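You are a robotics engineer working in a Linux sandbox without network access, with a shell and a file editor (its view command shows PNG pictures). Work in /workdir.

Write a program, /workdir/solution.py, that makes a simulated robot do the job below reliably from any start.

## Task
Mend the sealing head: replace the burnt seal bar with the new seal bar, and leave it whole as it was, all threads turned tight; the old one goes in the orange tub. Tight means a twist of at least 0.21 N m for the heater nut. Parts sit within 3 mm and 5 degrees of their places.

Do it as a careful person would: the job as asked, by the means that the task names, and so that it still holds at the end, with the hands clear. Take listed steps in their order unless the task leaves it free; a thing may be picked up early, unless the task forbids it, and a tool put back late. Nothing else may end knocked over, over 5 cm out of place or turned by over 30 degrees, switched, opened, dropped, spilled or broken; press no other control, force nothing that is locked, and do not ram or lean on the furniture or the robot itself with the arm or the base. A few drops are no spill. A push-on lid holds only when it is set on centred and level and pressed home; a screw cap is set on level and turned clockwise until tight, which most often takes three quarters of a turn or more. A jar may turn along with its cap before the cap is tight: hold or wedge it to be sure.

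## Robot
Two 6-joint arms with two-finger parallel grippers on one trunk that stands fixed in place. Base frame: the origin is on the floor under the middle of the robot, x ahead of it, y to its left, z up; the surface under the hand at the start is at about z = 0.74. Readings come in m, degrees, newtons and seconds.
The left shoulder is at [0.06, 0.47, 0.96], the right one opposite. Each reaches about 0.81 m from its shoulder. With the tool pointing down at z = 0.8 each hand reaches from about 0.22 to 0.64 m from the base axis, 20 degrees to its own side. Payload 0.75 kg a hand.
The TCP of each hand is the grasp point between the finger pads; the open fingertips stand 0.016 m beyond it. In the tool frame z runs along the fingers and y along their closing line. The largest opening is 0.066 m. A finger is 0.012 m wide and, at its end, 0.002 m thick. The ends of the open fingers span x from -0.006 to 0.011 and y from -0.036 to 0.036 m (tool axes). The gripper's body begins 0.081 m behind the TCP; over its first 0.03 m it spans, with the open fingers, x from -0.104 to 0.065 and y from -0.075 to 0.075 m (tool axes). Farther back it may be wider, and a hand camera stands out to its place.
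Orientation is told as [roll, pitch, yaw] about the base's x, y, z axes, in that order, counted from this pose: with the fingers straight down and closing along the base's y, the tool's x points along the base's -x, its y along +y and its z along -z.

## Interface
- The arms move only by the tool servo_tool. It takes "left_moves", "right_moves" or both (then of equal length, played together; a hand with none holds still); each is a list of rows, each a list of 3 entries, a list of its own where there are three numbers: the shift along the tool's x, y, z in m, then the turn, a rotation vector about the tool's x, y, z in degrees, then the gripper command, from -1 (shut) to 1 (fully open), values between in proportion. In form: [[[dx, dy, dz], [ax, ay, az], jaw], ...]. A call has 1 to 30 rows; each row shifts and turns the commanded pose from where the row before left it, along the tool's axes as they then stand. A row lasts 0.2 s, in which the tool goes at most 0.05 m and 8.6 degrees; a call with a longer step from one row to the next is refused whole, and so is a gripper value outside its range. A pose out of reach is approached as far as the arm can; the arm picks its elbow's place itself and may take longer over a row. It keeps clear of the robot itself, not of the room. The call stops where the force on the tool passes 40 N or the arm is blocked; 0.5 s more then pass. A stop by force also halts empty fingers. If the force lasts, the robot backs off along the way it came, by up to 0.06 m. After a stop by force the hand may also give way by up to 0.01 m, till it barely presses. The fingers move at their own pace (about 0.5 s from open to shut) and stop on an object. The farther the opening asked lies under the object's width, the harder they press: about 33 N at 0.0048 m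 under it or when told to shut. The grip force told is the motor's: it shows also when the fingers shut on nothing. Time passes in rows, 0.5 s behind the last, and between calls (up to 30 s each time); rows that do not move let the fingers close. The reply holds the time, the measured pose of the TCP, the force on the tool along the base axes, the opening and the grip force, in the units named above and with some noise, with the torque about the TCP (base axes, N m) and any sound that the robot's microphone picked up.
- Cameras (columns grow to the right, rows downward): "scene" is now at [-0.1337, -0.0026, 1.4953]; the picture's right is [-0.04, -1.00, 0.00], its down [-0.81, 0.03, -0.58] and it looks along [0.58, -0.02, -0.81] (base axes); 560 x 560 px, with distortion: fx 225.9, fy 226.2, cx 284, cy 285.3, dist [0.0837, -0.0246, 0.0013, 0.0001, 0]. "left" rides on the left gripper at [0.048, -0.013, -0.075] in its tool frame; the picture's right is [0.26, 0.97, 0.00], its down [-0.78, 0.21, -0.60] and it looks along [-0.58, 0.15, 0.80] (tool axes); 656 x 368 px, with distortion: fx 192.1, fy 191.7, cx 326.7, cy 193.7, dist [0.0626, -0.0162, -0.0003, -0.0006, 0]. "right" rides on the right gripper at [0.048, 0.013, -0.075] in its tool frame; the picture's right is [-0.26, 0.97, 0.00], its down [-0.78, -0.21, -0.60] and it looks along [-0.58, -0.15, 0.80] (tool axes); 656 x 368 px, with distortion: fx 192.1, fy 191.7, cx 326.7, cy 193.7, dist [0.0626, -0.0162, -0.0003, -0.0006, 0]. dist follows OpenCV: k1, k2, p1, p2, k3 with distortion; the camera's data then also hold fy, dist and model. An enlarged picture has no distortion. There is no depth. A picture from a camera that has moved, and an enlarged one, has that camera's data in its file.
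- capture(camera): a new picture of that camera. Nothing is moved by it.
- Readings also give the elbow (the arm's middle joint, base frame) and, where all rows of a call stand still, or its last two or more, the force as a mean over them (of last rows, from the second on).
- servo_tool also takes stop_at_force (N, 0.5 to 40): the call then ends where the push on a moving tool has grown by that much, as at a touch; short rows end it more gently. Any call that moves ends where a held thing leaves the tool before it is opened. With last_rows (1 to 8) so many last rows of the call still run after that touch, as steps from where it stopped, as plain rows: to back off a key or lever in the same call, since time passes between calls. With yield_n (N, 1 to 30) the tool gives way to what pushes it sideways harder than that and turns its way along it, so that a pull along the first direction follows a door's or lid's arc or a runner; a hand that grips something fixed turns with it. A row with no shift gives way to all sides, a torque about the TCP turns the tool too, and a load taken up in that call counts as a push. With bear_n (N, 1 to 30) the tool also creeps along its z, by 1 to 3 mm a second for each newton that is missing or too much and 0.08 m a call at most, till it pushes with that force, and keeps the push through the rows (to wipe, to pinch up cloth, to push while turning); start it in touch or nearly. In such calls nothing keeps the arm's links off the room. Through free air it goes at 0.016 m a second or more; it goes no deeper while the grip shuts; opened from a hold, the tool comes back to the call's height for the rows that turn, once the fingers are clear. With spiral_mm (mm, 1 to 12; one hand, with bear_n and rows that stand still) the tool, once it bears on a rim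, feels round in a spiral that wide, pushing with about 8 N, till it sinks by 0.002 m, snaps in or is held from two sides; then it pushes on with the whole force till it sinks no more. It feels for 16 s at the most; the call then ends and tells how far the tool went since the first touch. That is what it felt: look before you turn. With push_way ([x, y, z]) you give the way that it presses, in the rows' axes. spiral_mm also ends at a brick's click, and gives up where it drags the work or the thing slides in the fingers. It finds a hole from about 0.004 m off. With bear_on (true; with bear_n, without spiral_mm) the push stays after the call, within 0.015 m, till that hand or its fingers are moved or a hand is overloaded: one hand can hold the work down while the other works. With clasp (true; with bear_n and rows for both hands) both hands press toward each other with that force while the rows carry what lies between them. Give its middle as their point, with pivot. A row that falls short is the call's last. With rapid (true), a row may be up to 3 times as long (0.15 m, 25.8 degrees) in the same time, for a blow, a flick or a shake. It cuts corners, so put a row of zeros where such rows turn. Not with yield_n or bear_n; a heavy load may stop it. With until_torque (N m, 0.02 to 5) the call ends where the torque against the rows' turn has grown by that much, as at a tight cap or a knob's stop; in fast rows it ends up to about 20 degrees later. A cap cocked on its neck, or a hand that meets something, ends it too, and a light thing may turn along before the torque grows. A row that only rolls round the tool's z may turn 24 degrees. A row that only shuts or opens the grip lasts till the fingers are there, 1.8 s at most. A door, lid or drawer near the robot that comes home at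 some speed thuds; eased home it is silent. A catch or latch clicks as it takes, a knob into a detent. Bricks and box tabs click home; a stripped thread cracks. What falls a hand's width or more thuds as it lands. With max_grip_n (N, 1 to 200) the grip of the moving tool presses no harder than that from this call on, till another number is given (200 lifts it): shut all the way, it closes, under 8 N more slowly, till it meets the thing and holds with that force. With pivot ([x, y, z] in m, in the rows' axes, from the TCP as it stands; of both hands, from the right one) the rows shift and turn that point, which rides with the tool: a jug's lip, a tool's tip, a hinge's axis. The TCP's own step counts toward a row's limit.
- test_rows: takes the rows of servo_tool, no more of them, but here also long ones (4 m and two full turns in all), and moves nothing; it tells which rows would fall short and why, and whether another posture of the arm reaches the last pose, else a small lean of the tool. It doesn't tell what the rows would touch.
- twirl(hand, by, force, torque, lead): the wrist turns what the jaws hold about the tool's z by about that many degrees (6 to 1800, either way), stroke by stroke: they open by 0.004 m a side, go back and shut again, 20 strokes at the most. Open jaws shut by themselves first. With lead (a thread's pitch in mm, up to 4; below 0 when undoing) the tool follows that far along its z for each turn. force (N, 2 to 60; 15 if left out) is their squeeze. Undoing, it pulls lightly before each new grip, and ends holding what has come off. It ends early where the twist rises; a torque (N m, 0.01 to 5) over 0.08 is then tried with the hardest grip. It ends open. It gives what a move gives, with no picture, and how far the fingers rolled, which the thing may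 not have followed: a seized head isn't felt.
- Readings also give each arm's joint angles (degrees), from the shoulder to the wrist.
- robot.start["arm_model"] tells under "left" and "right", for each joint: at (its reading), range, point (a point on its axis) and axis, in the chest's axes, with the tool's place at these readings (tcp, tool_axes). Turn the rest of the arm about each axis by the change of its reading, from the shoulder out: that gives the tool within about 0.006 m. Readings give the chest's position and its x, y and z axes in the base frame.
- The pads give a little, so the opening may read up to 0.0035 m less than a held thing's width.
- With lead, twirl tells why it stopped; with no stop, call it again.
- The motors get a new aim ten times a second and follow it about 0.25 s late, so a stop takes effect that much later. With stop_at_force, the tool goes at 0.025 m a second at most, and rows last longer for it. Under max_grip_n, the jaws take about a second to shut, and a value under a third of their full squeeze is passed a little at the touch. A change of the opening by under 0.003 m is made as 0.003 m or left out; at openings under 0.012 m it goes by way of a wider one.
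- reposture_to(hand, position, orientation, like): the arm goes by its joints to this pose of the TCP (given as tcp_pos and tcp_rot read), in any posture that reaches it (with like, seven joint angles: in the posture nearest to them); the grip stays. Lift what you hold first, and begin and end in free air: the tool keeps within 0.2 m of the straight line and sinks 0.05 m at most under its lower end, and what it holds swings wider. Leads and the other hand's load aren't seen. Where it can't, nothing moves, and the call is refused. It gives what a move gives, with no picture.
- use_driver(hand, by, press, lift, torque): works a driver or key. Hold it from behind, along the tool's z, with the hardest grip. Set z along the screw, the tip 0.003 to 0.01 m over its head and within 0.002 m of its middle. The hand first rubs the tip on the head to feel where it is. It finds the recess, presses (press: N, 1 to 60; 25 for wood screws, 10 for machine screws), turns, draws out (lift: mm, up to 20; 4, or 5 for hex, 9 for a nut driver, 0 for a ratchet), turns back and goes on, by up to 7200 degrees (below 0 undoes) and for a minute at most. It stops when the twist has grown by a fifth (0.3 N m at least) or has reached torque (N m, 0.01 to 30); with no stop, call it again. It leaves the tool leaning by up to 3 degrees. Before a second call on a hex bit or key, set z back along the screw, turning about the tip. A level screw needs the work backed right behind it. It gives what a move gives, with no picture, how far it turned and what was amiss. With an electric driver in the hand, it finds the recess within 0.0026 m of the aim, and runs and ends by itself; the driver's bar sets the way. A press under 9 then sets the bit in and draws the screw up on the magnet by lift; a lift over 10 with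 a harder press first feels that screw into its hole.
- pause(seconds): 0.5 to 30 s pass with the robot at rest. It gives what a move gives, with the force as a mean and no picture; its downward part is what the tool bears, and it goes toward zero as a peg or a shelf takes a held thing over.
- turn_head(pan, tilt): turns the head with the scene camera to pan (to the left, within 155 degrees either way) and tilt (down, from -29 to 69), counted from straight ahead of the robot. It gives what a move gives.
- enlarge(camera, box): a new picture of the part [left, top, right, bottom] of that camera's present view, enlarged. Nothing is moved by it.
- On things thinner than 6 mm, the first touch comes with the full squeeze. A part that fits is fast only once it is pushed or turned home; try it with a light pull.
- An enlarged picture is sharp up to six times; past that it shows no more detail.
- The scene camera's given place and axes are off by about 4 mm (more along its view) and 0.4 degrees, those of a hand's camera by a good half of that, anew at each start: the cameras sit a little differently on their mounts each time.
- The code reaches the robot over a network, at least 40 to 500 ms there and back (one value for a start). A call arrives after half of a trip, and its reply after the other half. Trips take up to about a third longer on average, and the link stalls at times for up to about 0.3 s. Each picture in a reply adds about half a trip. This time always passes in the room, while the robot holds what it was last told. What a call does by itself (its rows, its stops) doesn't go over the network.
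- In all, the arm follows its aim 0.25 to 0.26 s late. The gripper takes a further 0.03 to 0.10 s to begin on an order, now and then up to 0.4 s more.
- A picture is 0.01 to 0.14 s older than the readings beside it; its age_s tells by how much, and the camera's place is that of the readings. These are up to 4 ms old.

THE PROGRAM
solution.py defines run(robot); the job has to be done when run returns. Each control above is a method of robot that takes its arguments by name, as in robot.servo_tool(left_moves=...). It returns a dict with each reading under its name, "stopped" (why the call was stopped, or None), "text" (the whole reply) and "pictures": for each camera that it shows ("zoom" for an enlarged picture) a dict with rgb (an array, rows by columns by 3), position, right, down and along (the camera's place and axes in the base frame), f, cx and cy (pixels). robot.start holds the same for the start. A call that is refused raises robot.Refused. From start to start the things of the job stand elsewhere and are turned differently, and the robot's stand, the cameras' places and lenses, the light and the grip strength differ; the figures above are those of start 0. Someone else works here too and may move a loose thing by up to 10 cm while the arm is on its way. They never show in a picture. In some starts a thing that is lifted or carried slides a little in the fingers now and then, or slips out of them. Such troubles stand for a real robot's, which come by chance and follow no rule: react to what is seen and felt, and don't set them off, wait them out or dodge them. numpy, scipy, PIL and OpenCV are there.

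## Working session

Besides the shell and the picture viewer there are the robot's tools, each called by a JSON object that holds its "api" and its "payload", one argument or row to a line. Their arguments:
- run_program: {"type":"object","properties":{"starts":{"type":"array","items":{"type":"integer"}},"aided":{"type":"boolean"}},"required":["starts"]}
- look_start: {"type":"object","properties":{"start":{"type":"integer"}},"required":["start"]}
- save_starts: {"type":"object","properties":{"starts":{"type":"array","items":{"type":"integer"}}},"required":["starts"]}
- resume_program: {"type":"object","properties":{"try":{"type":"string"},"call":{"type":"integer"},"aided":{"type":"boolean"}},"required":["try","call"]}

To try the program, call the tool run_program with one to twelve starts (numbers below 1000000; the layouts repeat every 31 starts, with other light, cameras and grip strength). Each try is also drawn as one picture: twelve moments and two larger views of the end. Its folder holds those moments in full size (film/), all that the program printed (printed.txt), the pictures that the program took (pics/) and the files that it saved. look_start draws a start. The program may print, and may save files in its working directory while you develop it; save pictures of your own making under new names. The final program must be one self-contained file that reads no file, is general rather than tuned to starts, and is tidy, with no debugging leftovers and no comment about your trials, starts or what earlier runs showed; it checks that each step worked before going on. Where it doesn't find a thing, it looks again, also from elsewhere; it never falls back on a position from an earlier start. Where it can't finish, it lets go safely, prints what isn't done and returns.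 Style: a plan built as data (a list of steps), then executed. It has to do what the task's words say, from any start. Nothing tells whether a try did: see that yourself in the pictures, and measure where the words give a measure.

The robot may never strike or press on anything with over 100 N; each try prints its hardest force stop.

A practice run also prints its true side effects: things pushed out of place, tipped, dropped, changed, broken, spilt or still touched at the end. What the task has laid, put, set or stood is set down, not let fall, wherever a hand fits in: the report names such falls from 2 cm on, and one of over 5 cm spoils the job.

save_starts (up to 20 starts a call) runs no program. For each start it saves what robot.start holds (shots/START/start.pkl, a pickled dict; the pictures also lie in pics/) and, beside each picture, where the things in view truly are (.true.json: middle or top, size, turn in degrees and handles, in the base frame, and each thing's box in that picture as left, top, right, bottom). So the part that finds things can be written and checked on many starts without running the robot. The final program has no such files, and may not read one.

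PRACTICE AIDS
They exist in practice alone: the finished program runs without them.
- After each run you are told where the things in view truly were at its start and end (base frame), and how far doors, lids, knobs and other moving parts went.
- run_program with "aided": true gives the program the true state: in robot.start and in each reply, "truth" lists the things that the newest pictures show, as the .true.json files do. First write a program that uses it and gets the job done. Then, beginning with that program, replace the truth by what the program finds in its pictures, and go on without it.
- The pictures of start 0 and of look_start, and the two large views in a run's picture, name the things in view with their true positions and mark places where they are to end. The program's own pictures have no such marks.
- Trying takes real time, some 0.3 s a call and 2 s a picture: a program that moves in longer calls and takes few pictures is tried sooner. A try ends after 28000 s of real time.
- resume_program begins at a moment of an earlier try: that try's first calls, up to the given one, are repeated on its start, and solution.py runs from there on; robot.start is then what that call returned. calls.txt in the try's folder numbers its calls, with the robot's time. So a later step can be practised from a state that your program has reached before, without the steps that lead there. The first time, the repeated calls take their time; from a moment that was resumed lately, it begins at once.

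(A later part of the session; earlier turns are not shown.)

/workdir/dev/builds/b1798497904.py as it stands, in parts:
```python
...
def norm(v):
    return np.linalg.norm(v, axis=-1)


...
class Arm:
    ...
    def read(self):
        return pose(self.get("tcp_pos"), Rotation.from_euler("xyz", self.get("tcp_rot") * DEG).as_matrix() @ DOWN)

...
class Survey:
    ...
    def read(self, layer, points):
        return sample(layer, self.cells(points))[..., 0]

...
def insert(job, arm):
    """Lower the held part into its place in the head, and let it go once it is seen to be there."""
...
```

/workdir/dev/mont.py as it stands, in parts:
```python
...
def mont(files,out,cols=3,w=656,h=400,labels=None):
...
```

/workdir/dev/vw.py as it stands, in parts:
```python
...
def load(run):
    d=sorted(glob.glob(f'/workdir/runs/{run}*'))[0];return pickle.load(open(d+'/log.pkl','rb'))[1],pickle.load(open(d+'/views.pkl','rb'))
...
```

```bash
cd /workdir; cat dev/hook.py dev/mk.py dev/mkx.py dev/x_ledge.py dev/tb.py; cat dev/sv2.py
```

```text
"""dev harness: builds the solution from src/, logs calls, replays, draws fits"""
import time,glob,os,sys,pickle,json,numpy as np,cv2
np.set_printoptions(precision=2,suppress=True,linewidth=200)
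def build(): return ''.join(open(f).read() for f in sorted(glob.glob('/workdir/src/[a-z]_*.py')))
class Tap:
    def __init__(s,robot,run=None,n=0):
        s.robot=robot;s.Refused=getattr(robot,'Refused',Exception);s.log=[];s.old=[];s.truth={};s.t0=time.time();s.cap=1600;s.views={}
        if run:
            d=sorted(glob.glob(f'/workdir/runs/{run}*'))[0];s.start,L=pickle.load(open(d+'/log.pkl','rb'));s.old=L[:n]
            s.out=sys.stdout
            if robot is not None: sys.stdout=open(os.devnull,'w')
        else: s.start=robot.start
        s.note(s.start)
    def note(s,r):
        seen={}
        for t in r.get('truth',[]):
            if 'centre' in t: seen.setdefault(t['name'],[]).append(t)
        s.truth.update(seen)
    def live(s): return len(s.log)>=len(s.old)
    def __getattr__(s,name):
        def f(**kw):
            i=len(s.log)
            if i>s.cap or time.time()-s.t0>5000: raise SystemExit('harness limit')
            if i<len(s.old):
                e=s.old[i]
                if i==len(s.old)-1 or e[0]!=name: sys.stdout=s.out
                assert e[0]==name,(i,e[0],name);r=e[2]
                if isinstance(r,str): s.log.append(e);raise s.Refused(r)
            else:
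                try: r=getattr(s.robot,name)(**kw)
                except s.Refused as x: s.log.append((name,kw,str(x)));print('REFUSED',name,x);raise
                if r.get('stopped'): print('  stop',i+1,r['stopped'])
                odd=[k+':'+str(v) for k,v in r.items() if not k.startswith(('left','right','chest','head','stopped','text','time_s','truth','pictures')) and 'times' not in k and 'stops' not in k]
                if odd: print('  sound',i+1,odd)
            s.log.append((name,kw,r));s.note(r);return r
        return f
    def save(s): pickle.dump((s.start,s.log),open('log.pkl','wb'));pickle.dump(s.views,open('views.pkl','wb'))
def draw(g,view,T,solids,k=1.5):
    im=cv2.resize(view.rgb,None,fx=k,fy=k,interpolation=cv2.INTER_CUBIC)
    for s,P,uv,n,w in g['outline'](view,g['inv'](view.pose)@T,solids,6.):
        d,st=g['edges'](view.channel(s.channel),uv,n,3)
        for u,a,b in zip(uv,d,st):
            cv2.circle(im,(int((u[0]+.5)*k*16-8),int((u[1]+.5)*k*16-8)),18,(0,0,255) if b>.07 and abs(a)<1.5 else (255,0,255),-1,cv2.LINE_AA,4)
    return im
def watch(g,tap,pics=True):
    old=g['search']
    def search(view,T,solids,*a,**k):
        R,sc=old(view,T,solids,*a,**k);d=g['inv'](T)@R
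        print('  fit',len(tap.log),'%.2f'%sc,d[:3,3]*1000,np.degrees(g['rotvec'](d)))
        if pics and tap.live(): cv2.imwrite('v%03d.jpg'%len(tap.log),draw(g,view,R,solids)[...,::-1])
        return R,sc
    g['search']=search
def show(tap,arm,tag='',T=None,g=None):
    r=arm.job.reading;h=arm.side
    e='' if T is None else 'err %s'%(g['gap'](arm.pose(),T)*np.r_[[1000]*3,[57.3]*3])
    print(tag,len(tap.log),'p',arm.pose()[:3,3]*1000,e,'q6',r[h+'_joint angles'][6],'F',r[h+'_contact_force'],'Tz',r[h+'_wrist_torque'][2],'w',r[h+'_grip_width'],r[h+'_grasp_force'])
def tr(tap,*names):
    print('   true',[(n[:10],t['centre'],t['yaw'],t['tilt']) for n in names for t in tap.truth.get(n,[])])

NAMES={'head':'head carrier','tub':'orange tub','heater block':'heater block','burnt bar':'burnt seal bar','new bar':'new seal bar','left nut':'heater nut','right nut':'heater nut'}
def instrument(g,tap,pics=True):
    """verbose dev prints around the solution's own functions"""
    Job,Arm=g['Job'],g['Arm'];inv=g['inv'];K=np.r_[[1000]*3,[57.3]*3];st={}
    old=g['search']
    def search(view,T,solids,*a,**k):
        R,sc=old(view,T,solids,*a,**k)
        if sc>=st.get('sc',-1) or st.get('view') is not view: st.update(view=view,R=R,sc=sc,solids=solids,T=T)
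        return R,sc
    g['search']=search
    def wrap(cls,name,after):
        f=getattr(cls,name)
        def w(self,*a,**k):
            try: return f(self,*a,**k)
            finally: after(self,*a,**k)
        setattr(cls,name,w)
    def fitline(tag):
        d=inv(st['T'])@st['R'];print('  %d %s %.2f'%(len(tap.log),tag,st['sc']),(d[:3,3]*1000).round(1),np.degrees(g['rotvec'](d)).round(1))
        tap.views[len(tap.log)]=dict(tag=tag,cam=st['view'].pose,size=st['view'].size,T=st['T'],R=st['R'],sc=st['sc'],solids=[(s.points,s.channel,s.weight,s.planes is not None) for s in st['solids']])
        if pics and tap.live(): cv2.imwrite('v%03d.jpg'%len(tap.log),draw(g,st['view'],st['R'],st['solids'],1.2)[...,::-1])
    wrap(Job,'look_at',lambda j,a,t,s:fitline('see '+t.name))
    wrap(Job,'look_at_head',lambda j,a,s:fitline('see head'))
    wrap(Job,'look_at_seat',lambda j,a,t:(fitline('seat '+t.name+' rise %.1f'%(t.rise*1000)),t.thread and print('      in hand',((inv(a.pose())@st['R'])[:3,3]*1000).round(1))))
    def ld(j,a): fitline('load');print('      held',(a.held[:3,3]*1000).round(1),'tilt %.1f'%(g['tilt_of'](a.held)*57.3))
    wrap(Job,'look_at_load',ld)
    wrap(Job,'locate',lambda j,t:print('  %d locate'%len(tap.log),t.name,st.get('found'),None if t.pose is None else (t.pose[:3,3]*1000).round()))
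    fd=g['Survey'].find
    def find(s,*a): r=fd(s,*a);st['found']=[round(float(x[1]),2) for x in r[:3]];return r
    g['Survey'].find=find
    def mv(tag):
        def f(a,T,*r,**k):
            print('  %d %s %s'%(len(tap.log),a.side[0],tag+('!' if k.get('free') is False else '')),(a.pose()[:3,3]*1000).round(),'e',(g['gap'](a.pose(),T)*K).round(1),'F',a.get('contact_force').round(),'w',a.width())
        return f
    tw=g['twist']
    def twist(job,arm,nut,torque):
        n=len(tap.log)
        try: a=tw(job,arm,nut,torque);print('      twist angle %.0f'%(a*57.3));return a
        finally: print('      felt',' '.join('%d'%round(100*r[arm.side+'_wrist_torque'][2]) for nm,kw,r in tap.log[n:] if nm=='servo_tool' and len(kw[arm.side+'_moves'])==1 and kw[arm.side+'_moves'][0][2]==-1 and kw[arm.side+'_moves'][0][1][2]>0),'| grip',arm.get('grasp_force'),[r['sound'] for nm,kw,r in tap.log[n:] if not isinstance(r,str) and r.get('sound')])
    g['twist']=twist
    wrap(Arm,'move',mv('mv'));wrap(Arm,'settle',mv('st'))
    wrap(Arm,'roll',lambda a,to,op,*r,**k:op==0 and print('  %d %s roll'%(len(tap.log),a.side[0]),(a.pose()[:3,3]*1000).round(1),'q6 %.0f'%(a.joints()[5]*57.3),'F',a.get('contact_force').round(),'Tz',a.get('wrist_torque')[2],'w',a.width(),a.job.reading.get('sound','')))
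ARM=['command','opening','offsets','lags','mount','mount_shift','sighted','held','gauge'];THING=['rise','fitted','pose','to_go','lean']
def snapshot(job):
    import copy
    return copy.deepcopy(dict(arms={k:({n:getattr(a,n) for n in ARM},a.load and a.load.name) for k,a in job.arms.items()},
        things={k:{n:v for n,v in vars(t).items() if n in THING or n in('tight','spot')} for k,t in job.things.items()},
        job={n:v for n,v in vars(job).items() if n not in('robot','arms','lens','things','head','tub','chart','charted')}))
def restore(job,S):
    for k,(d,load) in S['arms'].items(): vars(job.arms[k]).update(d);job.arms[k].load=load and job.things[load]
    for k,d in S['things'].items(): vars(job.things[k]).update(d)
    vars(job).update(S['job'])
def main(g,robot,run=None,step=0,last=99,pics=True):
    tap=Tap(robot);C={};plan=list(g['PLAN'])
    if run:
        d=sorted(glob.glob(f'/workdir/runs/{run}*'))[0];C={k:v for k,v in pickle.load(open(d+'/ck.pkl','rb')).items() if k<=step}
        tap.start,L=pickle.load(open(d+'/log.pkl','rb'));tap.log=[(a,b,c if isinstance(c,str) else {k:v for k,v in c.items() if k!='pictures'}) for a,b,c in L[:C[step][0]]]
        init=g['Job'].__init__
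        def i2(s,r): init(s,r);restore(s,C[step][1])
        g['Job'].__init__=i2
        plan[step]=(plan[step][0],lambda job,*a,f=plan[step][1]:(job.chart or not any(x.load for x in job.arms.values()) and job.survey(),f(job,*a)),*plan[step][2:])
    def tagged(k,action):
        first=[1]
        def f(job,*a):
            if first: first.pop();C[k]=(len(tap.log),snapshot(job));print(' [step %d call %d t %s]'%(k,len(tap.log),job.reading['time_s']))
            action(job,*a)
            if k==last: C[k+1]=(len(tap.log),snapshot(job));print(' [step %d call %d]'%(k+1,len(tap.log)))
        return f
    g['PLAN'][:]=[(w,tagged(k,a),*n) for k,(w,a,*n) in enumerate(plan)][step:last+1]
    instrument(g,tap,pics)
    import io,traceback
    class Tee:
        def __init__(s): s.f=open('trace.txt','w');s.o=sys.stdout;s.buf=''
        def write(s,t):
            s.f.write(t);s.buf+=t
            while '\n' in s.buf:
                l,s.buf=s.buf.split('\n',1)
                if l.startswith(('  trouble','Not done','The seal','REFUSED','  stop','EXC','  sound')): s.o.write('%s [%d:%d]\n'%(l[:150],max(C) if C else 0,len(tap.log)))
        def flush(s): s.f.flush()
    sys.stdout=tee=Tee()
    try: g['run0'](tap)
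    except Exception: print('EXC',traceback.format_exc()[-140:].replace('\n',' '));print(traceback.format_exc())
    finally: sys.stdout=tee.o;tee.f.close();tap.save();pickle.dump(C,open('ck.pkl','wb'));print('calls',len(tap.log),'real %.0f'%(time.time()-tap.t0))
import sys,glob,pickle,os,time
sys.path.insert(0,'/workdir/dev')
from hook import build
a=sys.argv[1:]+[None]*3
run=None if a[0] in(None,'-') else a[0];step=int(a[1] or 0);last=int(a[2] or 99)
os.makedirs('/workdir/dev/builds',exist_ok=True);f='/workdir/dev/builds/b%d.py'%time.time();open(f,'w').write(build())
open('/workdir/solution.py','w').write("""import sys;sys.path.insert(0,'/workdir/dev')
from hook import *
exec(compile(open(%r).read(),%r,'exec'))
run0=run
def run(robot): main(globals(),robot,%r,%d,%d)
"""%(f,f,run,step,last))
if run:
    d=sorted(glob.glob(f'/workdir/runs/{run}*'))[0];print('resume',d.split('/')[-1],'call',pickle.load(open(d+'/ck.pkl','rb'))[step][0])
"""mkx.py RUN STEP LAST extra.py : like mk.py, with extra code run after the build"""
import sys,subprocess
print(subprocess.run(['python3','/workdir/dev/mk.py']+sys.argv[1:4],capture_output=True,text=True).stdout,end='')
s=open('/workdir/solution.py').read()
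open('/workdir/solution.py','w').write(s.replace('run0=run\n',open(sys.argv[4]).read()+'\nrun0=run\n'))
STIFF=np.array([80,80,80,10,10,10.])
def press(arm,forces):
    q=arm.joints();J=arm.chain.forward(q)[1];mid=arm.lag_table(q).mean(0);mid[1]=arm.lag_table(q)[0,1]
    arm.follow([arm.chain.fk(q+mid+J[:3].T@F/STIFF) for F in np.array(forces,float)])
def exp(job,part):
    arm=fetch(job,part);tap=job.robot;twist=way_in(job,arm)
    def tool(h,a=(0,0)): return job.seat(part)@twist@pose((*a,h))@inv(arm.held)
    def rel(): M=inv(job.seat(part)@twist)@arm.carried();return np.r_[M[:3,3]*1000,rotvec(M)/DEG].round(1)
    def true():
        b=tap.truth['new seal bar'][0];h=tap.truth['head carrier'][0]
        return (turn([0,0,-yaw_of(job.seat(part)@twist)])@(np.array(b['centre'])-h['centre'])*1000+[0,0,6]).round(1),b['tilt']
    def look(): job.look_at_load(arm);job.look_at_head(arm,NARROW)
    carry_over(job,arm,job.seat(part)@twist);job.look_at_head(arm,WIDE)
    for k,a in enumerate([(0,1.5),(0,-1.5),(2,0),(-2,0),(1.5,1.5),(-1.5,-1.5),(0,2.5),(0,-2.5),(-3,1),(3,-1)]):
        a=np.array(a)*.001;o=[]
        arm.move(tool(.013,a),.01);look();arm.move(tool(0,a),.003,free=False);o+=[rel()[:3]]
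        if k%2==0:
            press(arm,[(0,0,-2),(0,0,-4),(0,0,-4)]);o+=['p4',rel()[:3]]
            press(arm,[(0,0,-6),(0,0,-9),(0,0,-9)]);o+=['p9',rel()[:3]]
            arm.relax();look();o+=['seen',rel(),true()]
        s=np.linspace(0,1,17);r=2.5*np.minimum(1,2*(1-s))
        press(arm,np.c_[r*np.cos(4*np.pi*s),r*np.sin(4*np.pi*s),-4+0*s]);o+=['wig',rel()[:3]]
        arm.relax();look()
        print('X',a*1000,*o,'seen',rel(),true())
        arm.move(raised(arm.pose(),.02),.004)
PLAN[9]=('exp',exp,'new bar')
"""trace with the truth of a thing: tb.py RUN a b name"""
import sys,glob,pickle,re
d=sorted(glob.glob(f'/workdir/runs/{sys.argv[1]}*'))[0];a,b=map(int,sys.argv[2:4]);names=sys.argv[4:]
s,L=pickle.load(open(d+'/log.pkl','rb'));n=0;last=None
for l in open(d+'/trace.txt'):
    m=re.match(r'  (\d+) ',l)
    if m: n=int(m.group(1))
    if a<=n<=b and 'locate head' not in l and 'locate tub' not in l:
        t=''
        if m and names and not isinstance(L[n-1][2],str):
            t=' '.join('%s y%d t%d'%([round(1000*c) for c in x['centre']],x['yaw'],x['tilt']) for x in L[n-1][2].get('truth',[]) if 'centre' in x and any(k in x['name'] for k in names))
            t,last=('' if t==last else t),t or last
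        print(re.sub(r'\s+',' ',l.rstrip())[:125],t and '|| '+t)
from sv import *
import multiprocessing as mp
def one(a):
    i,(s,L)=a
    t0=time.time();S=Survey([View(e[2]['pictures']['zoom']) for e in L[-3:]]);T=truth(i);th=make_things()
    head=CARRIER+placed(BLOCK,level(0,0,.042),True)+[s for k in(-1,1) for s in placed(NUT,level(k*STUD_X,0,.06),True)]
    out=[];oth=S.top<0
    for n,k in(('head carrier','head'),('orange tub','tub'),('new seal bar','new bar'),('','left nut'),('','burnt bar'),('','heater block')):
        t=th[k];sol=head if k=='head' else t.solids;F=S.find(t,sol,oth if t.alone else S.top<0)+[(None,0)]*2;per=360/t.repeats;P,r=F[0]
        if n and P is not None: oth=oth|S.cover(apply(P,corners_of(sol)))
        if n in T and P is not None: out.append('%.2f/%.2f %-11s %4.0f'%(r,F[1][1],((P[:2,3]-T[n]['centre'][:2])*1000).round(0),(yaw_of(P)/DEG-T[n]['yaw']+per/2)%per-per/2))
        else: out.append('%.2f'%r)
    return '%2d '%i+' | '.join(out)+' %.0fs'%(time.time()-t0)
cv2.setNumThreads(1)
with mp.Pool(2) as p: print('\n'.join(p.map(one,list(logs()))))
```

```bash
cd /workdir; ls runs | tail -30; ls runs/030_start28* ; cat dev/yaw.py dev/cal.py dev/vw.py dev/mont.py; nproc; free -g
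```

```text
027_start0
028_start1
028_start17
028_start2
028_start28
029_start1
029_start11
029_start12
029_start16
029_start19
029_start22
029_start25
029_start26
029_start27
029_start29
029_start30
029_start6
030_start1
030_start10
030_start16
030_start2
030_start27
030_start28
030_start29
030_start3
031_start16
032_start16
033_start16
034_start16
035_start16
calls.txt
ck.pkl
film
film.png
log.pkl
pics
printed.txt
solution.py
trace.txt
v009.jpg
v011.jpg
v029.jpg
v033.jpg
v035.jpg
v041.jpg
v042.jpg
v049.jpg
v050.jpg
v057.jpg
v058.jpg
v066.jpg
v067.jpg
v075.jpg
v076.jpg
v084.jpg
v085.jpg
v093.jpg
v094.jpg
v101.jpg
v102.jpg
v109.jpg
v110.jpg
v118.jpg
v120.jpg
v125.jpg
v127.jpg
v132.jpg
v136.jpg
v138.jpg
v145.jpg
v146.jpg
v154.jpg
v155.jpg
v163.jpg
v164.jpg
v170.jpg
v171.jpg
v179.jpg
v180.jpg
v188.jpg
v189.jpg
v197.jpg
v198.jpg
v204.jpg
v205.jpg
v212.jpg
v213.jpg
v221.jpg
v223.jpg
v230.jpg
v232.jpg
v237.jpg
v244.jpg
v246.jpg
v252.jpg
v254.jpg
v259.jpg
v266.jpg
v268.jpg
v281.jpg
v283.jpg
v293.jpg
v295.jpg
v297.jpg
v302.jpg
v309.jpg
v311.jpg
v318.jpg
v320.jpg
v325.jpg
v332.jpg
v334.jpg
v344.jpg
v347.jpg
v349.jpg
v350.jpg
v360.jpg
v361.jpg
v365.jpg
v366.jpg
v373.jpg
v375.jpg
v385.jpg
v388.jpg
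v390.jpg
v391.jpg
v401.jpg
v402.jpg
v406.jpg
v407.jpg
v414.jpg
v416.jpg
v421.jpg
v424.jpg
v426.jpg
v427.jpg
v436.jpg
v437.jpg
v441.jpg
v442.jpg
v444.jpg
v446.jpg
v450.jpg
v451.jpg
v458.jpg
v459.jpg
v465.jpg
v466.jpg
v474.jpg
v475.jpg
v483.jpg
v484.jpg
v490.jpg
v491.jpg
v496.jpg
v497.jpg
v505.jpg
v507.jpg
v515.jpg
v518.jpg
v520.jpg
v521.jpg
v530.jpg
v531.jpg
v535.jpg
v536.jpg
v538.jpg
v540.jpg
v544.jpg
v545.jpg
v552.jpg
v553.jpg
v561.jpg
v562.jpg
v570.jpg
v571.jpg
v578.jpg
v579.jpg
v585.jpg
v586.jpg
v593.jpg
v594.jpg
v598.jpg
v600.jpg
v605.jpg
v606.jpg
v628.jpg
v629.jpg
v637.jpg
v638.jpg
v643.jpg
v645.jpg
v651.jpg
v652.jpg
v678.jpg
v679.jpg
v684.jpg
v686.jpg
v695.jpg
v696.jpg
v711.jpg
v712.jpg
v717.jpg
v719.jpg
v726.jpg
v727.jpg
v739.jpg
v740.jpg
v748.jpg
v750.jpg
v765.jpg
views.pkl
"""head pose (truth) at each step's start"""
import sys,glob,pickle
for run in sys.argv[1:]:
    d=sorted(glob.glob(f'/workdir/runs/{run}*'))[0];S,L=pickle.load(open(d+'/log.pkl','rb'));C=pickle.load(open(d+'/ck.pkl','rb'));o=[];last=None
    for k in sorted(C)+[99]:
        n=C[k][0] if k in C else len(L)
        h=[t for nm,kw,r in L[:n] if not isinstance(r,str) for t in r.get('truth',[]) if t['name']=='head carrier' and 'centre' in t]
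        if h:
            s='%d,%d,%d'%(h[-1]['centre'][0]*1000,h[-1]['centre'][1]*1000,h[-1]['yaw'])
            if s!=last: o.append('[%d]%s'%(k,s))
            last=s
    print(run,' '.join(o))
"""pairs of a load view and a head view, with truth"""
from vw import *
def kabsch(A,B):
    a,b=A.mean(0),B.mean(0);U,S,Vt=np.linalg.svd((B-b).T@(A-a));R=U@np.diag([1,1,np.linalg.det(U@Vt)])@Vt;return pose(b-R@a,R)
def pairs(runs,name,npts,old):
    out=[]
    for run in runs:
        L,V=load(run)
        for n in sorted(V):
            if V[n]['tag']=='load' and n+1 in V and V[n+1]['tag']=='see head' and len(V[n]['solids'][0][0])==len(old) and V[n]['solids'][0][1]==npts:
                tr=L[n][2].get('truth',[]);h=[t for t in tr if t['name']=='head carrier' and 'centre' in t];b=[t for t in tr if t['name']==name and 'centre' in t]
                if not(h and b): continue
                held=kabsch(old,V[n]['solids'][0][0]);P=V[n]['R']@held;H=V[n+1]['R']
                b=min(b,key=lambda t:norm(np.array(t['centre'])-P[:3,3]))
                fing=[Solid(p) for p,c,w,o in V[n]['solids'][-2:]]
                out.append(dict(run=run,n=n,view=view_of(L,V,n),tool=V[n]['R'],held=held,H=H,hs=V[n+1]['sc'],fing=fing,d=np.array(b['centre'])-h[0]['centre']+[0,0,.038],hyaw=h[0]['yaw']*DEG,tilt=b['tilt']))
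    return out
def errs(P,solids,mid,pitch=8):
    E=[]
    for p in P:
        S=placed(solids,p['held'],True)+p['fing']
        T,sc=search(p['view'],p['tool'],S,[0.006,0.002,0.006,0.4*DEG,pitch*DEG,0.4*DEG],0.03,count=2)
        B=T@p['held'];Hl=level(*p['H'][:3,3],yaw_of(p['H']))
        est=apply(inv(p['H'])@B,[0,0,mid]);true=turn([0,0,-p['hyaw']])@p['d']
        e=(inv(p['H'])@T)[:3,:3].T@(est-true)
        E.append([*(e*1000),sc,tilt_of(inv(p['H'])@B)/DEG-p['tilt']])
    return np.array(E)
"""pictures of a run with the poses that the run used (from views.pkl)"""
import sys;sys.path.insert(0,'/workdir/dev')
from hook import *
exec(build())
me=sys.modules[__name__].__dict__
def load(run):
    d=sorted(glob.glob(f'/workdir/runs/{run}*'))[0];return pickle.load(open(d+'/log.pkl','rb'))[1],pickle.load(open(d+'/views.pkl','rb'))
def view_of(L,V,n,fin=None):
    v=View(L[n-1][2]['pictures']['zoom']);e=V[n];v.pose=e['cam'];v.shrink(e['size'][0]/v.size[0] if fin is None else fin);return v
def pic(name,*items,k=3):
    ims=[draw(me,v,T,s,k)[...,::-1] for v,T,s in items]
    h=max(i.shape[0] for i in ims)
    cv2.imwrite(name,np.hstack([np.pad(i,((0,h-i.shape[0]),(0,4),(0,0))) for i in ims]))
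import sys
from PIL import Image,ImageDraw
def mont(files,out,cols=3,w=656,h=400,labels=None):
    rows=(len(files)+cols-1)//cols
    W=Image.new('RGB',(cols*w,rows*h))
    for i,f in enumerate(files):
        im=Image.open(f) if isinstance(f,str) else Image.fromarray(f)
        k=min(w/im.width,h/im.height);im=im.resize((int(im.width*k),int(im.height*k)),Image.LANCZOS)
        W.paste(im,((i%cols)*w,(i//cols)*h))
        lab=labels[i] if labels else (f.split('/')[-1] if isinstance(f,str) else str(i))
        ImageDraw.Draw(W).text(((i%cols)*w+3,(i//cols)*h+3),lab,fill=(255,255,0))
    W.save(out)
if __name__=='__main__':
    mont(sys.argv[5:],sys.argv[1],int(sys.argv[2]),int(sys.argv[3]),int(sys.argv[4]))
2
               total        used        free      shared  buff/cache   available
Mem:               3           0           2           0           1           3
Swap:              0           0           0
```

View /workdir/start0/pics/000_scene.png

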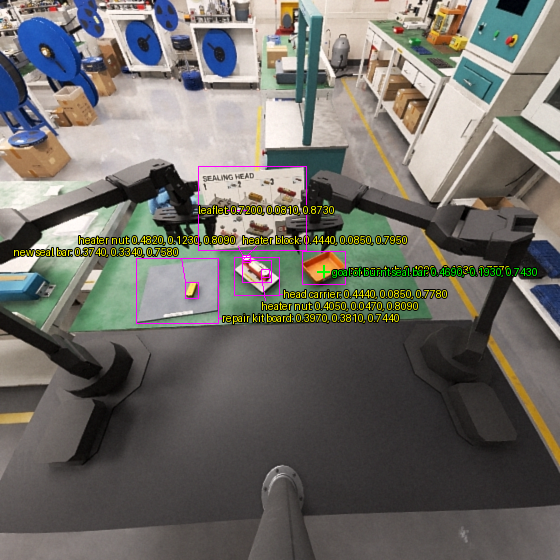

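```bash
cd /workdir; d=runs/030_start28; grep -n -E "step 1[0-4]" $d/trace.txt; python3 dev/tb.py 030_start28 340 430 "new seal" "heater block" | head -90; python3 dev/mont.py /tmp/m.png 3 560 400 $d/v347.jpg $d/v350.jpg $d/v361.jpg $d/v366.jpg $d/v388.jpg $d/v391.jpg $d/v407.jpg $d/v427.jpg $d/v445.jpg 2>/dev/null || python3 dev/mont.py /tmp/m.png 3 560 400 $d/v347.jpg $d/v350.jpg $d/v361.jpg $d/v366.jpg $d/v388.jpg $d/v391.jpg $d/v407.jpg $d/v450.jpg $d/v451.jpg
```

```text
534: [step 10 call 366 t 575.5]
594: [step 11 call 407 t 631.6]
649: [step 12 call 442 t 677.6]
731: [step 13 call 498 t 763.7]
789: [step 14 call 536 t 814.3]
 341 l st [432. 279. 769.] e [-0.2 1.5 -1.1 0.3 0.2 0.2] F [-5. 2. 2.] w 0.0435 || [441, 260, 758] y-2 t0 [344, -204, 753] y-92 t0
 sound 342 ['stops so far:5, the hardest at 48 N'] 
 sound 343 ['stops so far:5, the hardest at 48 N'] 
 343 l mv [430. 282. 803.] e [-3. 2.7 -4.5 0.4 0.5 0.1] F [ 0. -1. -7.] w 0.0235 || [438, 262, 791] y-2 t1 [344, -204, 753] y-92 t0
 344 load 0.68 [-1.1 -1.5 0.8] [-0. 0.6 0.1] || [439, 262, 792] y-2 t1 [344, -204, 753] y-92 t0
 held [-1.1 -1.5 23.7] tilt 0.6 
 sound 345 ['stops so far:5, the hardest at 48 N'] 
 345 l mv [426. 284. 856.] e [-3.2 2.6 -3.1 0.4 0.6 0.1] F [-0. -0. -7.] w 0.0235 || [435, 265, 844] y-1 t1 [344, -204, 753] y-92 t0
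 sound 346 ['stops so far:5, the hardest at 48 N'] 
 346 l mv [348. 16. 857.] e [ 1. 3. 1.8 0.1 -0.2 0.7] F [-6. 11. -2.] w 0.0235 || [346, -2, 845] y-147 t2 [344, -204, 753] y-92 t0
 347 see head 0.54 [ -4.2 -13.9 0.7] [-0.5 -0.8 -0.4] || [346, -3, 845] y-147 t2 [344, -204, 753] y-92 t0
 sound 348 ['stops so far:5, the hardest at 48 N'] 
 348 l mv [349. 26. 802.] e [ 3.1 0.3 1.6 -0.1 -0.2 -0.3] F [ 1. -2. 1.] w 0.0235 || [345, 9, 791] y-149 t1 [344, -204, 753] y-92 t0
 349 load 0.70 [-0.4 -0.1 -1.2] [-0. 2.7 -0.1] || [346, 9, 790] y-149 t1 [344, -204, 753] y-92 t0
 held [-0.3 -1.6 22.6] tilt 3.3 
 350 see head 0.75 [ 0.7 0.6 -0.1] [-0.7 0.2 -0.2] 
 sound 351 ['stops so far:5, the hardest at 48 N'] 
 sound 352 ['stops so far:5, the hardest at 48 N'] 
 sound 353 ['stops so far:5, the hardest at 48 N'] 
 sound 354 ['stops so far:5, the hardest at 48 N'] 
 sound 355 ['stops so far:5, the hardest at 48 N'] 
 sound 356 ['stops so far:5, the hardest at 48 N'] 
 356 l st [346. 21. 797.] e [-1.6 -0.7 0.1 0.6 0.3 -0. ] F [-3. 6. 0.] w 0.0235 || [341, 7, 785] y-149 t2 [344, -204, 753] y-92 t0
 sound 357 ['stops so far:5, the hardest at 48 N'] 
 357 l mv! [347. 22. 785.] e [-0.6 -0.5 0.5 0.1 0.1 -0.3] F [ 2. -6. 9.] w 0.0235 || [341, 7, 773] y-149 t3 [344, -204, 753] y-92 t0
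 sound 358 ['stops so far:5, the hardest at 48 N'] 
 358 l mv! [347. 22. 785.] e [-0.6 -0.4 3.5 0.1 0.1 -0.1] F [-3. 4. 7.] w 0.0235 
 sound 359 ['stops so far:5, the hardest at 48 N'] 
 360 load 0.77 [-0.8 0.7 1.2] [-0. -2.6 0.1] || [342, 7, 775] y-149 t3 [344, -204, 753] y-92 t0
 held [-2.2 -0.9 23.7] tilt 0.7 
 361 see head 0.78 [-0.3 0. 0.4] [-0.2 0.2 0.2] 
 sound 362 ['stops so far:5, the hardest at 48 N'] 
 sound 363 ['stops so far:5, the hardest at 48 N'] 
 sound 364 ['stops so far:5, the hardest at 48 N'] 
 364 l mv [350. 20. 823.] e [ 0.6 -1.4 4. -0.3 -0.3 -0.2] F [ 0. 0. -4.] w 0.0335 || [341, 7, 773] y-148 t3 [344, -204, 753] y-92 t0
 365 see head 0.71 [ 0.2 -0. -0.4] [-0.1 -0.2 -0.2] 
 366 seat new bar rise 0.0 0.61 [2. 0.3 0.1] [ 0.1 -0.3 0.8] 
set the heater block back 
 [step 10 call 366 t 575.5] 
 sound 367 ['stops so far:5, the hardest at 48 N'] 
 367 l mv [354. 20. 872.] e [ 1.6 -0.6 1.9 -0. -0.4 0.1] F [-0. -0. -4.] w 0.0335 
 sound 368 ['stops so far:5, the hardest at 48 N'] 
 368 l mv [279. 437. 946.] e [-1.4 -2.7 -3.8 -0.3 0.1 -0.4] F [ 8. -1. -1.] w 0.0335 
 371 locate heater block [1.12, 1.11] [ 347. -199. 739.] 
 sound 372 ['stops so far:5, the hardest at 48 N'] 
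 372 r mv [ 347. -203. 846.] e [ 0.8 -3.8 0.5 -0.6 -0.4 -0.5] F [-5. -4. -0.] w 0.0495 
 373 see heater block 0.52 [-0.7 0.5 -0.4] [-2.3 0.2 0.2] 
 sound 374 ['stops so far:5, the hardest at 48 N'] 
 374 r mv [ 348. -197. 791.] e [ 0.7 2.3 0.8 -0.1 -0.3 0.5] F [1. 0. 2.] w 0.0495 
 375 see heater block 0.57 [-0.6 0. -0.4] [-0.1 0.1 -0. ] 
 sound 376 ['stops so far:5, the hardest at 48 N'] 
 376 r mv [ 347. -196. 759.] e [-0.9 2.4 -0.3 0.2 -0.3 0.7] F [1. 1. 3.] w 0.0495 
 sound 377 ['stops so far:5, the hardest at 48 N'] 
 sound 378 ['stops so far:5, the hardest at 48 N'] 
 sound 379 ['stops so far:5, the hardest at 48 N'] 
 sound 380 ['stops so far:5, the hardest at 48 N'] 
 sound 381 ['stops so far:5, the hardest at 48 N'] 
 sound 382 ['stops so far:5, the hardest at 48 N'] 
 382 r st [ 349. -196. 759.] e [ 1.8 1.8 -0.4 0.3 0. 0.1] F [-3. -2. 1.] w 0.0495 
 sound 383 ['stops so far:5, the hardest at 48 N'] 
 sound 384 ['stops so far:5, the hardest at 48 N'] 
 384 r mv [ 349. -197. 805.] e [-0.7 -1.2 -0.4 -0.1 -0. 0.3] F [-1. 0. -7.] w 0.0295 || [341, 7, 773] y-148 t3 [345, -206, 799] y-92 t0
 385 load 0.70 [ 0. -0.1 -1.3] [0. 0.5 0.1] || [341, 7, 773] y-148 t3 [346, -205, 800] y-92 t0
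 held [ 2. -0.1 19.3] tilt 0.5 
 sound 386 ['stops so far:5, the hardest at 48 N'] 
 386 r mv [ 349. -199. 854.] e [-0.4 -1.6 -0.1 -0.2 -0.2 -0.5] F [ 1. 1. -6.] w 0.0295 || [341, 7, 773] y-148 t3 [345, -207, 848] y-93 t0
 sound 387 ['stops so far:5, the hardest at 48 N'] 
 387 r mv [347. 21. 852.] e [ 0.2 -1.7 -2. -1.1 -0.5 -0.4] F [ -6. -11. -2.] w 0.0295 || [341, 7, 773] y-148 t3 [342, 14, 843] y-149 t1
 388 see head 0.57 [ 4.6 6.8 -0.9] [0.1 0. 0.9] || [341, 7, 773] y-148 t3 [343, 14, 843] y-149 t2
 sound 389 ['stops so far:5, the hardest at 48 N'] 
 389 r mv [343. 16. 843.] e [-3.3 1.6 -0.8 -0.5 -0.2 0.5] F [ 7. 12. -4.] w 0.0295 || [341, 7, 773] y-148 t3 [339, 9, 833] y-148 t1
 390 load 0.71 [0.3 0.3 3.4] [ 0. -0.3 0. ] || [341, 7, 773] y-148 t3 [338, 9, 833] y-148 t1
 held [ 2.2 0.2 22.7] tilt 0.2 
 391 see head 0.78 [-0.1 -0.2 -0.3] [0.3 0.1 0.1] 
 sound 392 ['stops so far:5, the hardest at 48 N'] 
 sound 393 ['stops so far:5, the hardest at 48 N'] 
 sound 394 ['stops so far:5, the hardest at 48 N'] 
 sound 395 ['stops so far:5, the hardest at 48 N'] 
 sound 396 ['stops so far:5, the hardest at 48 N'] 
 sound 397 ['stops so far:5, the hardest at 48 N'] 
 397 r st [346. 16. 843.] e [ 0.4 1.1 -0.9 0.6 -0. -0.4] F [-4. -7. -2.] w 0.0295 || [341, 7, 773] y-148 t3 [343, 9, 833] y-148 t0
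 sound 398 ['stops so far:5, the hardest at 48 N'] 
 398 r mv! [345. 14. 831.] e [-0.2 -1.6 -1.1 0.1 -0. -0.1] F [0. 1. 1.] w 0.0295 || [341, 7, 773] y-148 t3 [342, 6, 820] y-148 t0
 sound 399 ['stops so far:5, the hardest at 48 N'] 
 399 r mv! [346. 15. 807.] e [ 0.1 -0.3 5.7 0.4 -0.3 0.1] F [-4. -8. 8.] w 0.0296 || [341, 7, 773] y-148 t3 [342, 7, 797] y-148 t2
 sound 400 ['stops so far:5, the hardest at 48 N'] 
 401 load 0.65 [-0.9 0.1 -0.6] [0. 3.3 0.1] || [341, 7, 773] y-148 t3 [343, 7, 797] y-148 t3
 held [ 2.6 0.3 21.9] tilt 3.5 
 402 see head 0.59 [0.1 0.1 1.4] [-0.4 -0.8 0.2] 
 sound 403 ['stops so far:5, the hardest at 48 N'] Exception ignored on flushing sys.stdout:
BrokenPipeError: [Errno 32] Broken pipe
```

View /tmp/m.png

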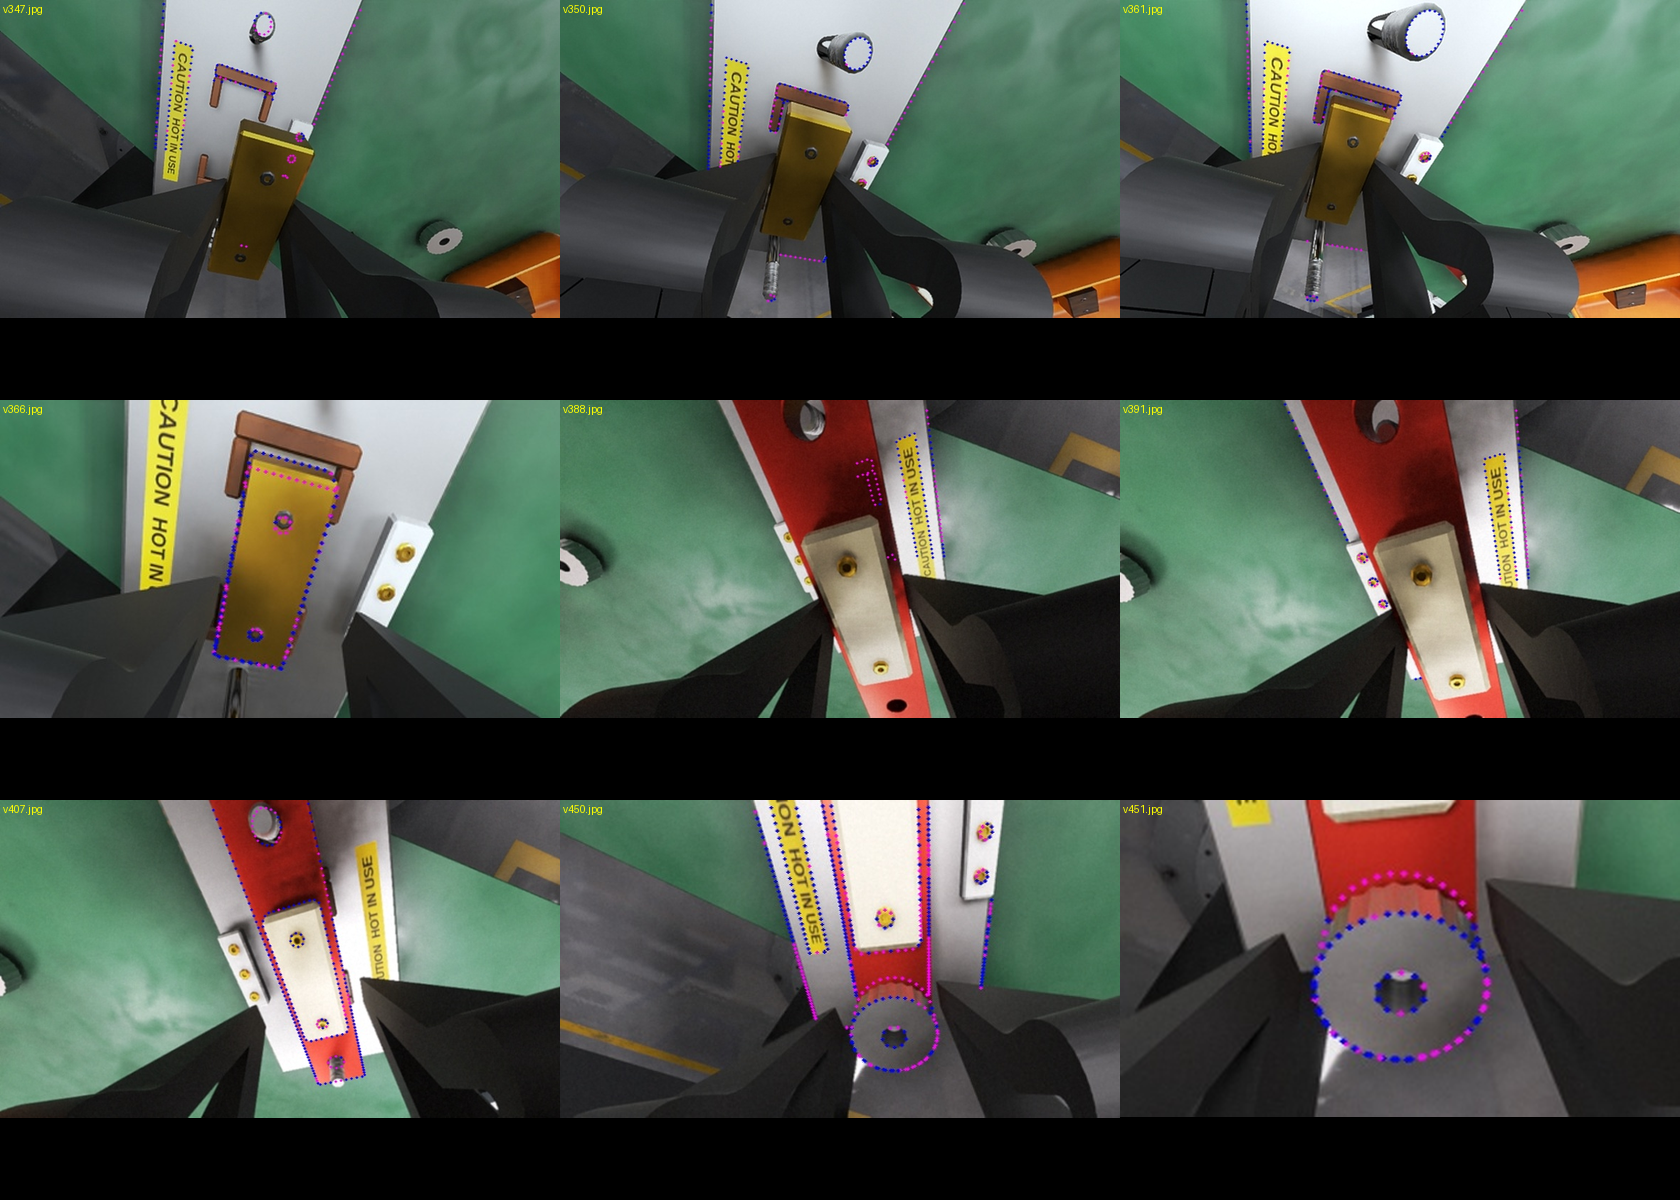

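```bash
cd /workdir; cat > dev/slips.py <<'E'
import glob,pickle,sys,numpy as np
for d in sorted(glob.glob('/workdir/runs/0*')):
    if len(sys.argv)>1 and d.split('/')[-1]<sys.argv[1]: continue
    try: t=open(d+'/printed.txt').read()+open(d+'/calls.txt').read()
    except Exception: continue
    try: tr=open(d+'/trace.txt').read()
    except Exception: tr=''
    if not any(k in t+tr for k in('left the','slip','no longer','not between')): continue
    try: S,L=pickle.load(open(d+'/log.pkl','rb'))
    except Exception: continue
    for i,(n,kw,r) in enumerate(L):
        if isinstance(r,str) or not r.get('stopped') or 'force' in r['stopped'] or 'block' in r['stopped'] or 'torque' in r['stopped']: continue
        side='left' if 'left_moves' in kw else 'right';p=np.array(r[side+'_tcp_pos'])
        prev=next(x for a,b,x in L[:i][::-1] if not isinstance(x,str) and 'left_tcp_pos' in x)
        seen=[(t['name'],[round(c*1000) for c in t['centre']],t['tilt']) for a,b,x in L[i:i+8] if not isinstance(x,str) for t in x.get('truth',[]) if 'centre' in t and t['name'] not in('head carrier','leaflet','orange tub','repair kit board') and np.linalg.norm(np.array(t['centre'][:2])-p[:2])<.07]
        print(d.split('/')[-1],i+1,r['stopped'][:60],'from',(np.array(prev[side+'_tcp_pos'])*1000).round(),'at',(p*1000).round(),'rows',len(kw[side+'_moves']),'dt %.1f'%(r['time_s']-prev['time_s']),r.get('sound',''),seen[:3])
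E
python3 dev/slips.py; cat runs/030_start27/printed.txt | tail -20
```

```text
015_start0 113 stopped in row 6 (right hand): the held thing left the tool; from [340. -30. 816.] at [322. -24. 816.] rows 14 dt 2.2  [('heater nut', [348, -36, 816], 0), ('heater nut', [348, -36, 816], 0), ('heater nut', [350, -44, 816], 0)]
029_start27 45 stopped in row 6 (left hand): the held thing left the tool;  from [404. 197. 806.] at [374. 236. 838.] rows 6 dt 2.9  []
029_start29 59 stopped in row 5 (left hand): the held thing left the tool;  from [468. 186. 808.] at [447. 213. 826.] rows 7 dt 2.4  [('new seal bar', [465, 176, 750], 0), ('new seal bar', [465, 176, 750], 0), ('new seal bar', [465, 176, 750], 0)]
029_start29 78 stopped in row 9 (left hand): the held thing left the tool;  from [468. 174. 760.] at [469. 172. 794.] rows 11 dt 2.7  [('new seal bar', [466, 174, 750], 0), ('new seal bar', [466, 174, 750], 0), ('new seal bar', [466, 174, 750], 0)]
030_start10 582 stopped in row 1 (left hand): the held thing left the tool;  from [347.  61. 826.] at [345.  58. 826.] rows 1 dt 1.1  [('new seal bar', [357, -8, 773], 3), ('heater block', [357, -10, 797], 2), ('heater nut', [367, 43, 813], 0)]
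030_start10 603 stopped in row 8 (left hand): the held thing left the tool;  from [369.  47. 826.] at [357.  44. 826.] rows 15 dt 2.4  [('new seal bar', [363, -7, 773], 3), ('heater block', [363, -9, 797], 2), ('heater nut', [377, 44, 813], 0)]
030_start10 629 stopped in row 8 (left hand): the held thing left the tool;  from [380.  48. 829.] at [370.  48. 829.] rows 15 dt 3.0  [('new seal bar', [371, -8, 774], 3), ('heater block', [370, -10, 797], 2), ('heater nut', [389, 41, 813], 0)]
030_start10 658 stopped in row 8 (left hand): the held thing left the tool;  from [392.  44. 827.] at [380.  39. 828.] rows 15 dt 2.6  [('new seal bar', [377, -9, 774], 3), ('heater block', [376, -11, 797], 2), ('heater nut', [399, 39, 813], 0)]
030_start10 680 stopped in row 6 (left hand): the held thing left the tool;  from [403.  41. 831.] at [387.  28. 831.] rows 15 dt 2.5  [('new seal bar', [378, -9, 774], 3), ('heater block', [377, -11, 797], 2), ('heater nut', [400, 39, 813], 0)]
030_start10 703 stopped in row 8 (left hand): the held thing left the tool;  from [402.  42. 828.] at [396.  42. 828.] rows 15 dt 2.5  [('new seal bar', [388, -11, 774], 3), ('heater block', [386, -12, 797], 2), ('heater nut', [415, 34, 813], 0)]
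030_start10 729 stopped in row 8 (left hand): the held thing left the tool;  from [419.  38. 829.] at [410.  35. 829.] rows 15 dt 2.7  [('new seal bar', [396, -14, 774], 3), ('heater block', [395, -15, 797], 2), ('heater nut', [428, 28, 813], 0)]
030_start16 23 stopped in row 3 (left hand): the held thing left the tool;  from [324.  -4. 824.] at [327. -13. 841.] rows 3 dt 2.1  [('heater block', [325, -9, 795], 0), ('heater nut', [297, 37, 809], 0), ('heater nut', [354, -55, 809], 0)]
030_start27 265 stopped in row 1 (right hand): the held thing left the tool; from [380.   1. 797.] at [381.   2. 802.] rows 14 dt 1.2  [('burnt seal bar', [378, 9, 773], 8), ('burnt seal bar', [378, 9, 773], 8), ('burnt seal bar', [378, 9, 773], 8)]
030_start29 116 stopped in row 3 (left hand): the held thing left the tool;  from [447.  60. 843.] at [447.  59. 852.] rows 3 dt 1.6  [('heater block', [396, 41, 795], 0), ('heater nut', [446, 62, 816], 0), ('burnt seal bar', [396, 42, 772], 0)]
  stop 265 stopped in row 1 (right hand): the held thing left the tool; the commanded pose is now the measured one [8:264]
  trouble: the right arm was stopped on its way [8:265]
  trouble: the burnt bar is not to be seen [8:272]
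  trouble: the burnt bar is not to be seen [8:275]
  trouble: the burnt bar is not to be seen [8:278]
  trouble: the burnt bar is not to be seen [8:281]
  trouble: the burnt bar is not to be seen [8:284]
  trouble: the burnt bar is not to be seen [8:287]
Not done: put the burnt bar in the tub; lay in the new bar; set the heater block back; set the right nut on its stud; run the right nut down; set the  [8:287]
calls 287 real 610
```

```bash
cd /workdir; python3 - <<'E'
import pickle,glob
for run,a,b,k in(('029_start27',38,75,'new seal'),('029_start29',52,100,'new seal')):
    S,L=pickle.load(open(f'runs/{run}/log.pkl','rb'));last=None
    for i in range(a,min(b,len(L))):
        r=L[i][2]
        if isinstance(r,str): continue
        t=[([round(c*1000) for c in x['centre']],x['yaw'],x['tilt']) for x in r.get('truth',[]) if k in x['name'] and 'centre' in x]
        if t and t!=last: print(run,i+1,L[i][0],r.get('time_s'),t);last=t
E
grep -v sound runs/029_start27/trace.txt | sed -n '55,85p' | cut -c1-150
```

```text
029_start27 39 enlarge None [([403, 205, 750], 180.0, 0)]
029_start27 42 servo_tool 66.7 [([403, 204, 750], 180.0, 1)]
029_start27 43 servo_tool 69.6 [([403, 205, 794], 180.0, 1)]
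029_start27 59 servo_tool 91.8 [([371, 184, 750], 173.0, 180)]
029_start27 60 servo_tool 94.7 [([370, 185, 793], 173.0, 180)]
029_start27 62 servo_tool 97.2 [([340, 226, 821], 173.0, 180)]
029_start27 63 enlarge None [([339, 227, 821], 173.0, 180)]
029_start27 64 servo_tool 100.0 [([451, 319, 821], 179.0, 179)]
029_start27 66 servo_tool 102.4 [([450, 319, 759], 179.0, 178)]
029_start27 67 servo_tool 103.3 [([451, 319, 759], 179.0, 178)]
029_start27 68 servo_tool 104.2 [([450, 319, 758], 179.0, 180)]
029_start29 53 servo_tool 79.9 [([467, 189, 750], -3.0, 0)]
029_start29 56 servo_tool 83.1 [([467, 187, 750], -3.0, 0)]
029_start29 57 servo_tool 86.0 [([466, 188, 796], -3.0, 1)]
029_start29 59 servo_tool 88.4 [([465, 176, 750], 22.0, 0)]
029_start29 77 servo_tool 111.9 [([466, 174, 750], 21.0, 0)]
029_start29 94 servo_tool 137.2 [([467, 172, 750], 20.0, 0)]
029_start29 95 servo_tool 140.1 [([467, 172, 792], 20.0, 0)]
029_start29 97 servo_tool 142.4 [([435, 212, 820], 20.0, 1)]
029_start29 99 servo_tool 144.8 [([436, 212, 845], 20.0, 1)]
029_start29 100 servo_tool 148.0 [([381, 181, 844], -64.0, 2)]
  52 locate tub [0.71, 0.58, 0.49] [ 506. -226.  740.]
  52 locate new bar [0.95] [362. 181. 740.]
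  53 l mv [362. 185. 849.] e [ 0.3  3.4  0.2  0.3 -0.1  0.4] F [-4.  4.  0.] w 0.043
  54 see new bar 0.49 [12.3 -5.9 -1. ] [ 0.   3.8 -0.5]
  55 l mv [374. 176. 794.] e [ 0.6  1.7  1.5  0.4 -0.1  0.2] F [-5.  4.  2.] w 0.043
  56 see new bar 0.60 [-2.8  1.  -0. ] [ 0.8 -2.5  0.6]
  57 l mv [373. 176. 763.] e [ 1.9  0.   0.   0.5 -0.4 -0.4] F [ 0. -1.  4.] w 0.043
  58 l st [370. 175. 762.] e [-0.5 -0.5 -1.1  0.1  0.2 -0. ] F [-0. -1.  2.] w 0.043
  60 l mv [370. 176. 805.] e [-0.3  0.9 -2.5  0.1 -0.  -0. ] F [ 0.  0. -7.] w 0.0235
  61 load 0.61 [ 0.2 -1.3  1.9] [-0.  -1.9  0. ]
      held [-1.  -1.3 24.8] tilt 1.9
  62 l mv [339. 218. 834.] e [-0.2  1.7 -1.5  0.   0.2 -0.2] F [ 5. -4. -5.] w 0.0235
  63 load 0.52 [ 0.4 -0.1 -0.1] [-0.  -8.6 -0. ]
      held [ 0.1 -1.4 24.6] tilt 0.5
  64 l mv [452. 315. 832.] e [ 0.  -0.3 -1.5 -0.2  0.3 -0.2] F [-6.  3. -1.] w 0.0235
  65 load 0.64 [-0.9  0.  -0. ] [-0.  -1.3 -0. ]
      held [-1.4 -1.4 24.6] tilt 1.8
  66 l mv! [452. 315. 770.] e [ 0.4 -0.5  1.6 -0.1  0.1 -0.2] F [-7.  3.  3.] w 0.0235
  69 l mv [455. 314. 807.] e [ 1.3 -1.1  1.9 -0.1 -0.3 -0.1] F [-1. -1. -4.] w 0.0335
  70 see new bar 0.63 [ 0.8 -0.4  1.1] [ 0.3 -0.8 -0.1]
The sealing head is mended.
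```

```bash
cd /workdir; d=runs/029_start27; ls $d/pics | sed -n '1,60p' | tr '\n' ' '; python3 - <<'E'
import pickle,sys
sys.path.insert(0,'dev')
from mont import mont
S,L=pickle.load(open('runs/029_start27/log.pkl','rb'))
ns=[37,39,44,54,56,61]
ns=[n for n in ns if 'zoom' in L[n-1][2].get('pictures',{})]
mont([L[n-1][2]['pictures']['zoom']['rgb'] for n in ns],'/tmp/m.png',3,500,400,[str(n) for n in ns])
E
```

```text
000_left.json 000_left.png 000_right.json 000_right.png 000_scene.json 000_scene.png 002_zoom.json 002_zoom.png 005_zoom.json 005_zoom.png 006_zoom.json 006_zoom.png 007_zoom.json 007_zoom.png 008_zoom.json 008_zoom.png 011_zoom.json 011_zoom.png 013_zoom.json 013_zoom.png 024_zoom.json 024_zoom.png 026_zoom.json 026_zoom.png 030_zoom.json 030_zoom.png 036_zoom.json 036_zoom.png 040_zoom.json 040_zoom.png 041_zoom.json 041_zoom.png 042_zoom.json 042_zoom.png 045_zoom.json 045_zoom.png 047_zoom.json 047_zoom.png 053_zoom.json 053_zoom.png 061_zoom.json 061_zoom.png 062_zoom.json 062_zoom.png 063_zoom.json 063_zoom.png 066_zoom.json 066_zoom.png 068_zoom.json 068_zoom.png 074_zoom.json 074_zoom.png 077_zoom.json 077_zoom.png 079_zoom.json 079_zoom.png 085_zoom.json 085_zoom.png 
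```

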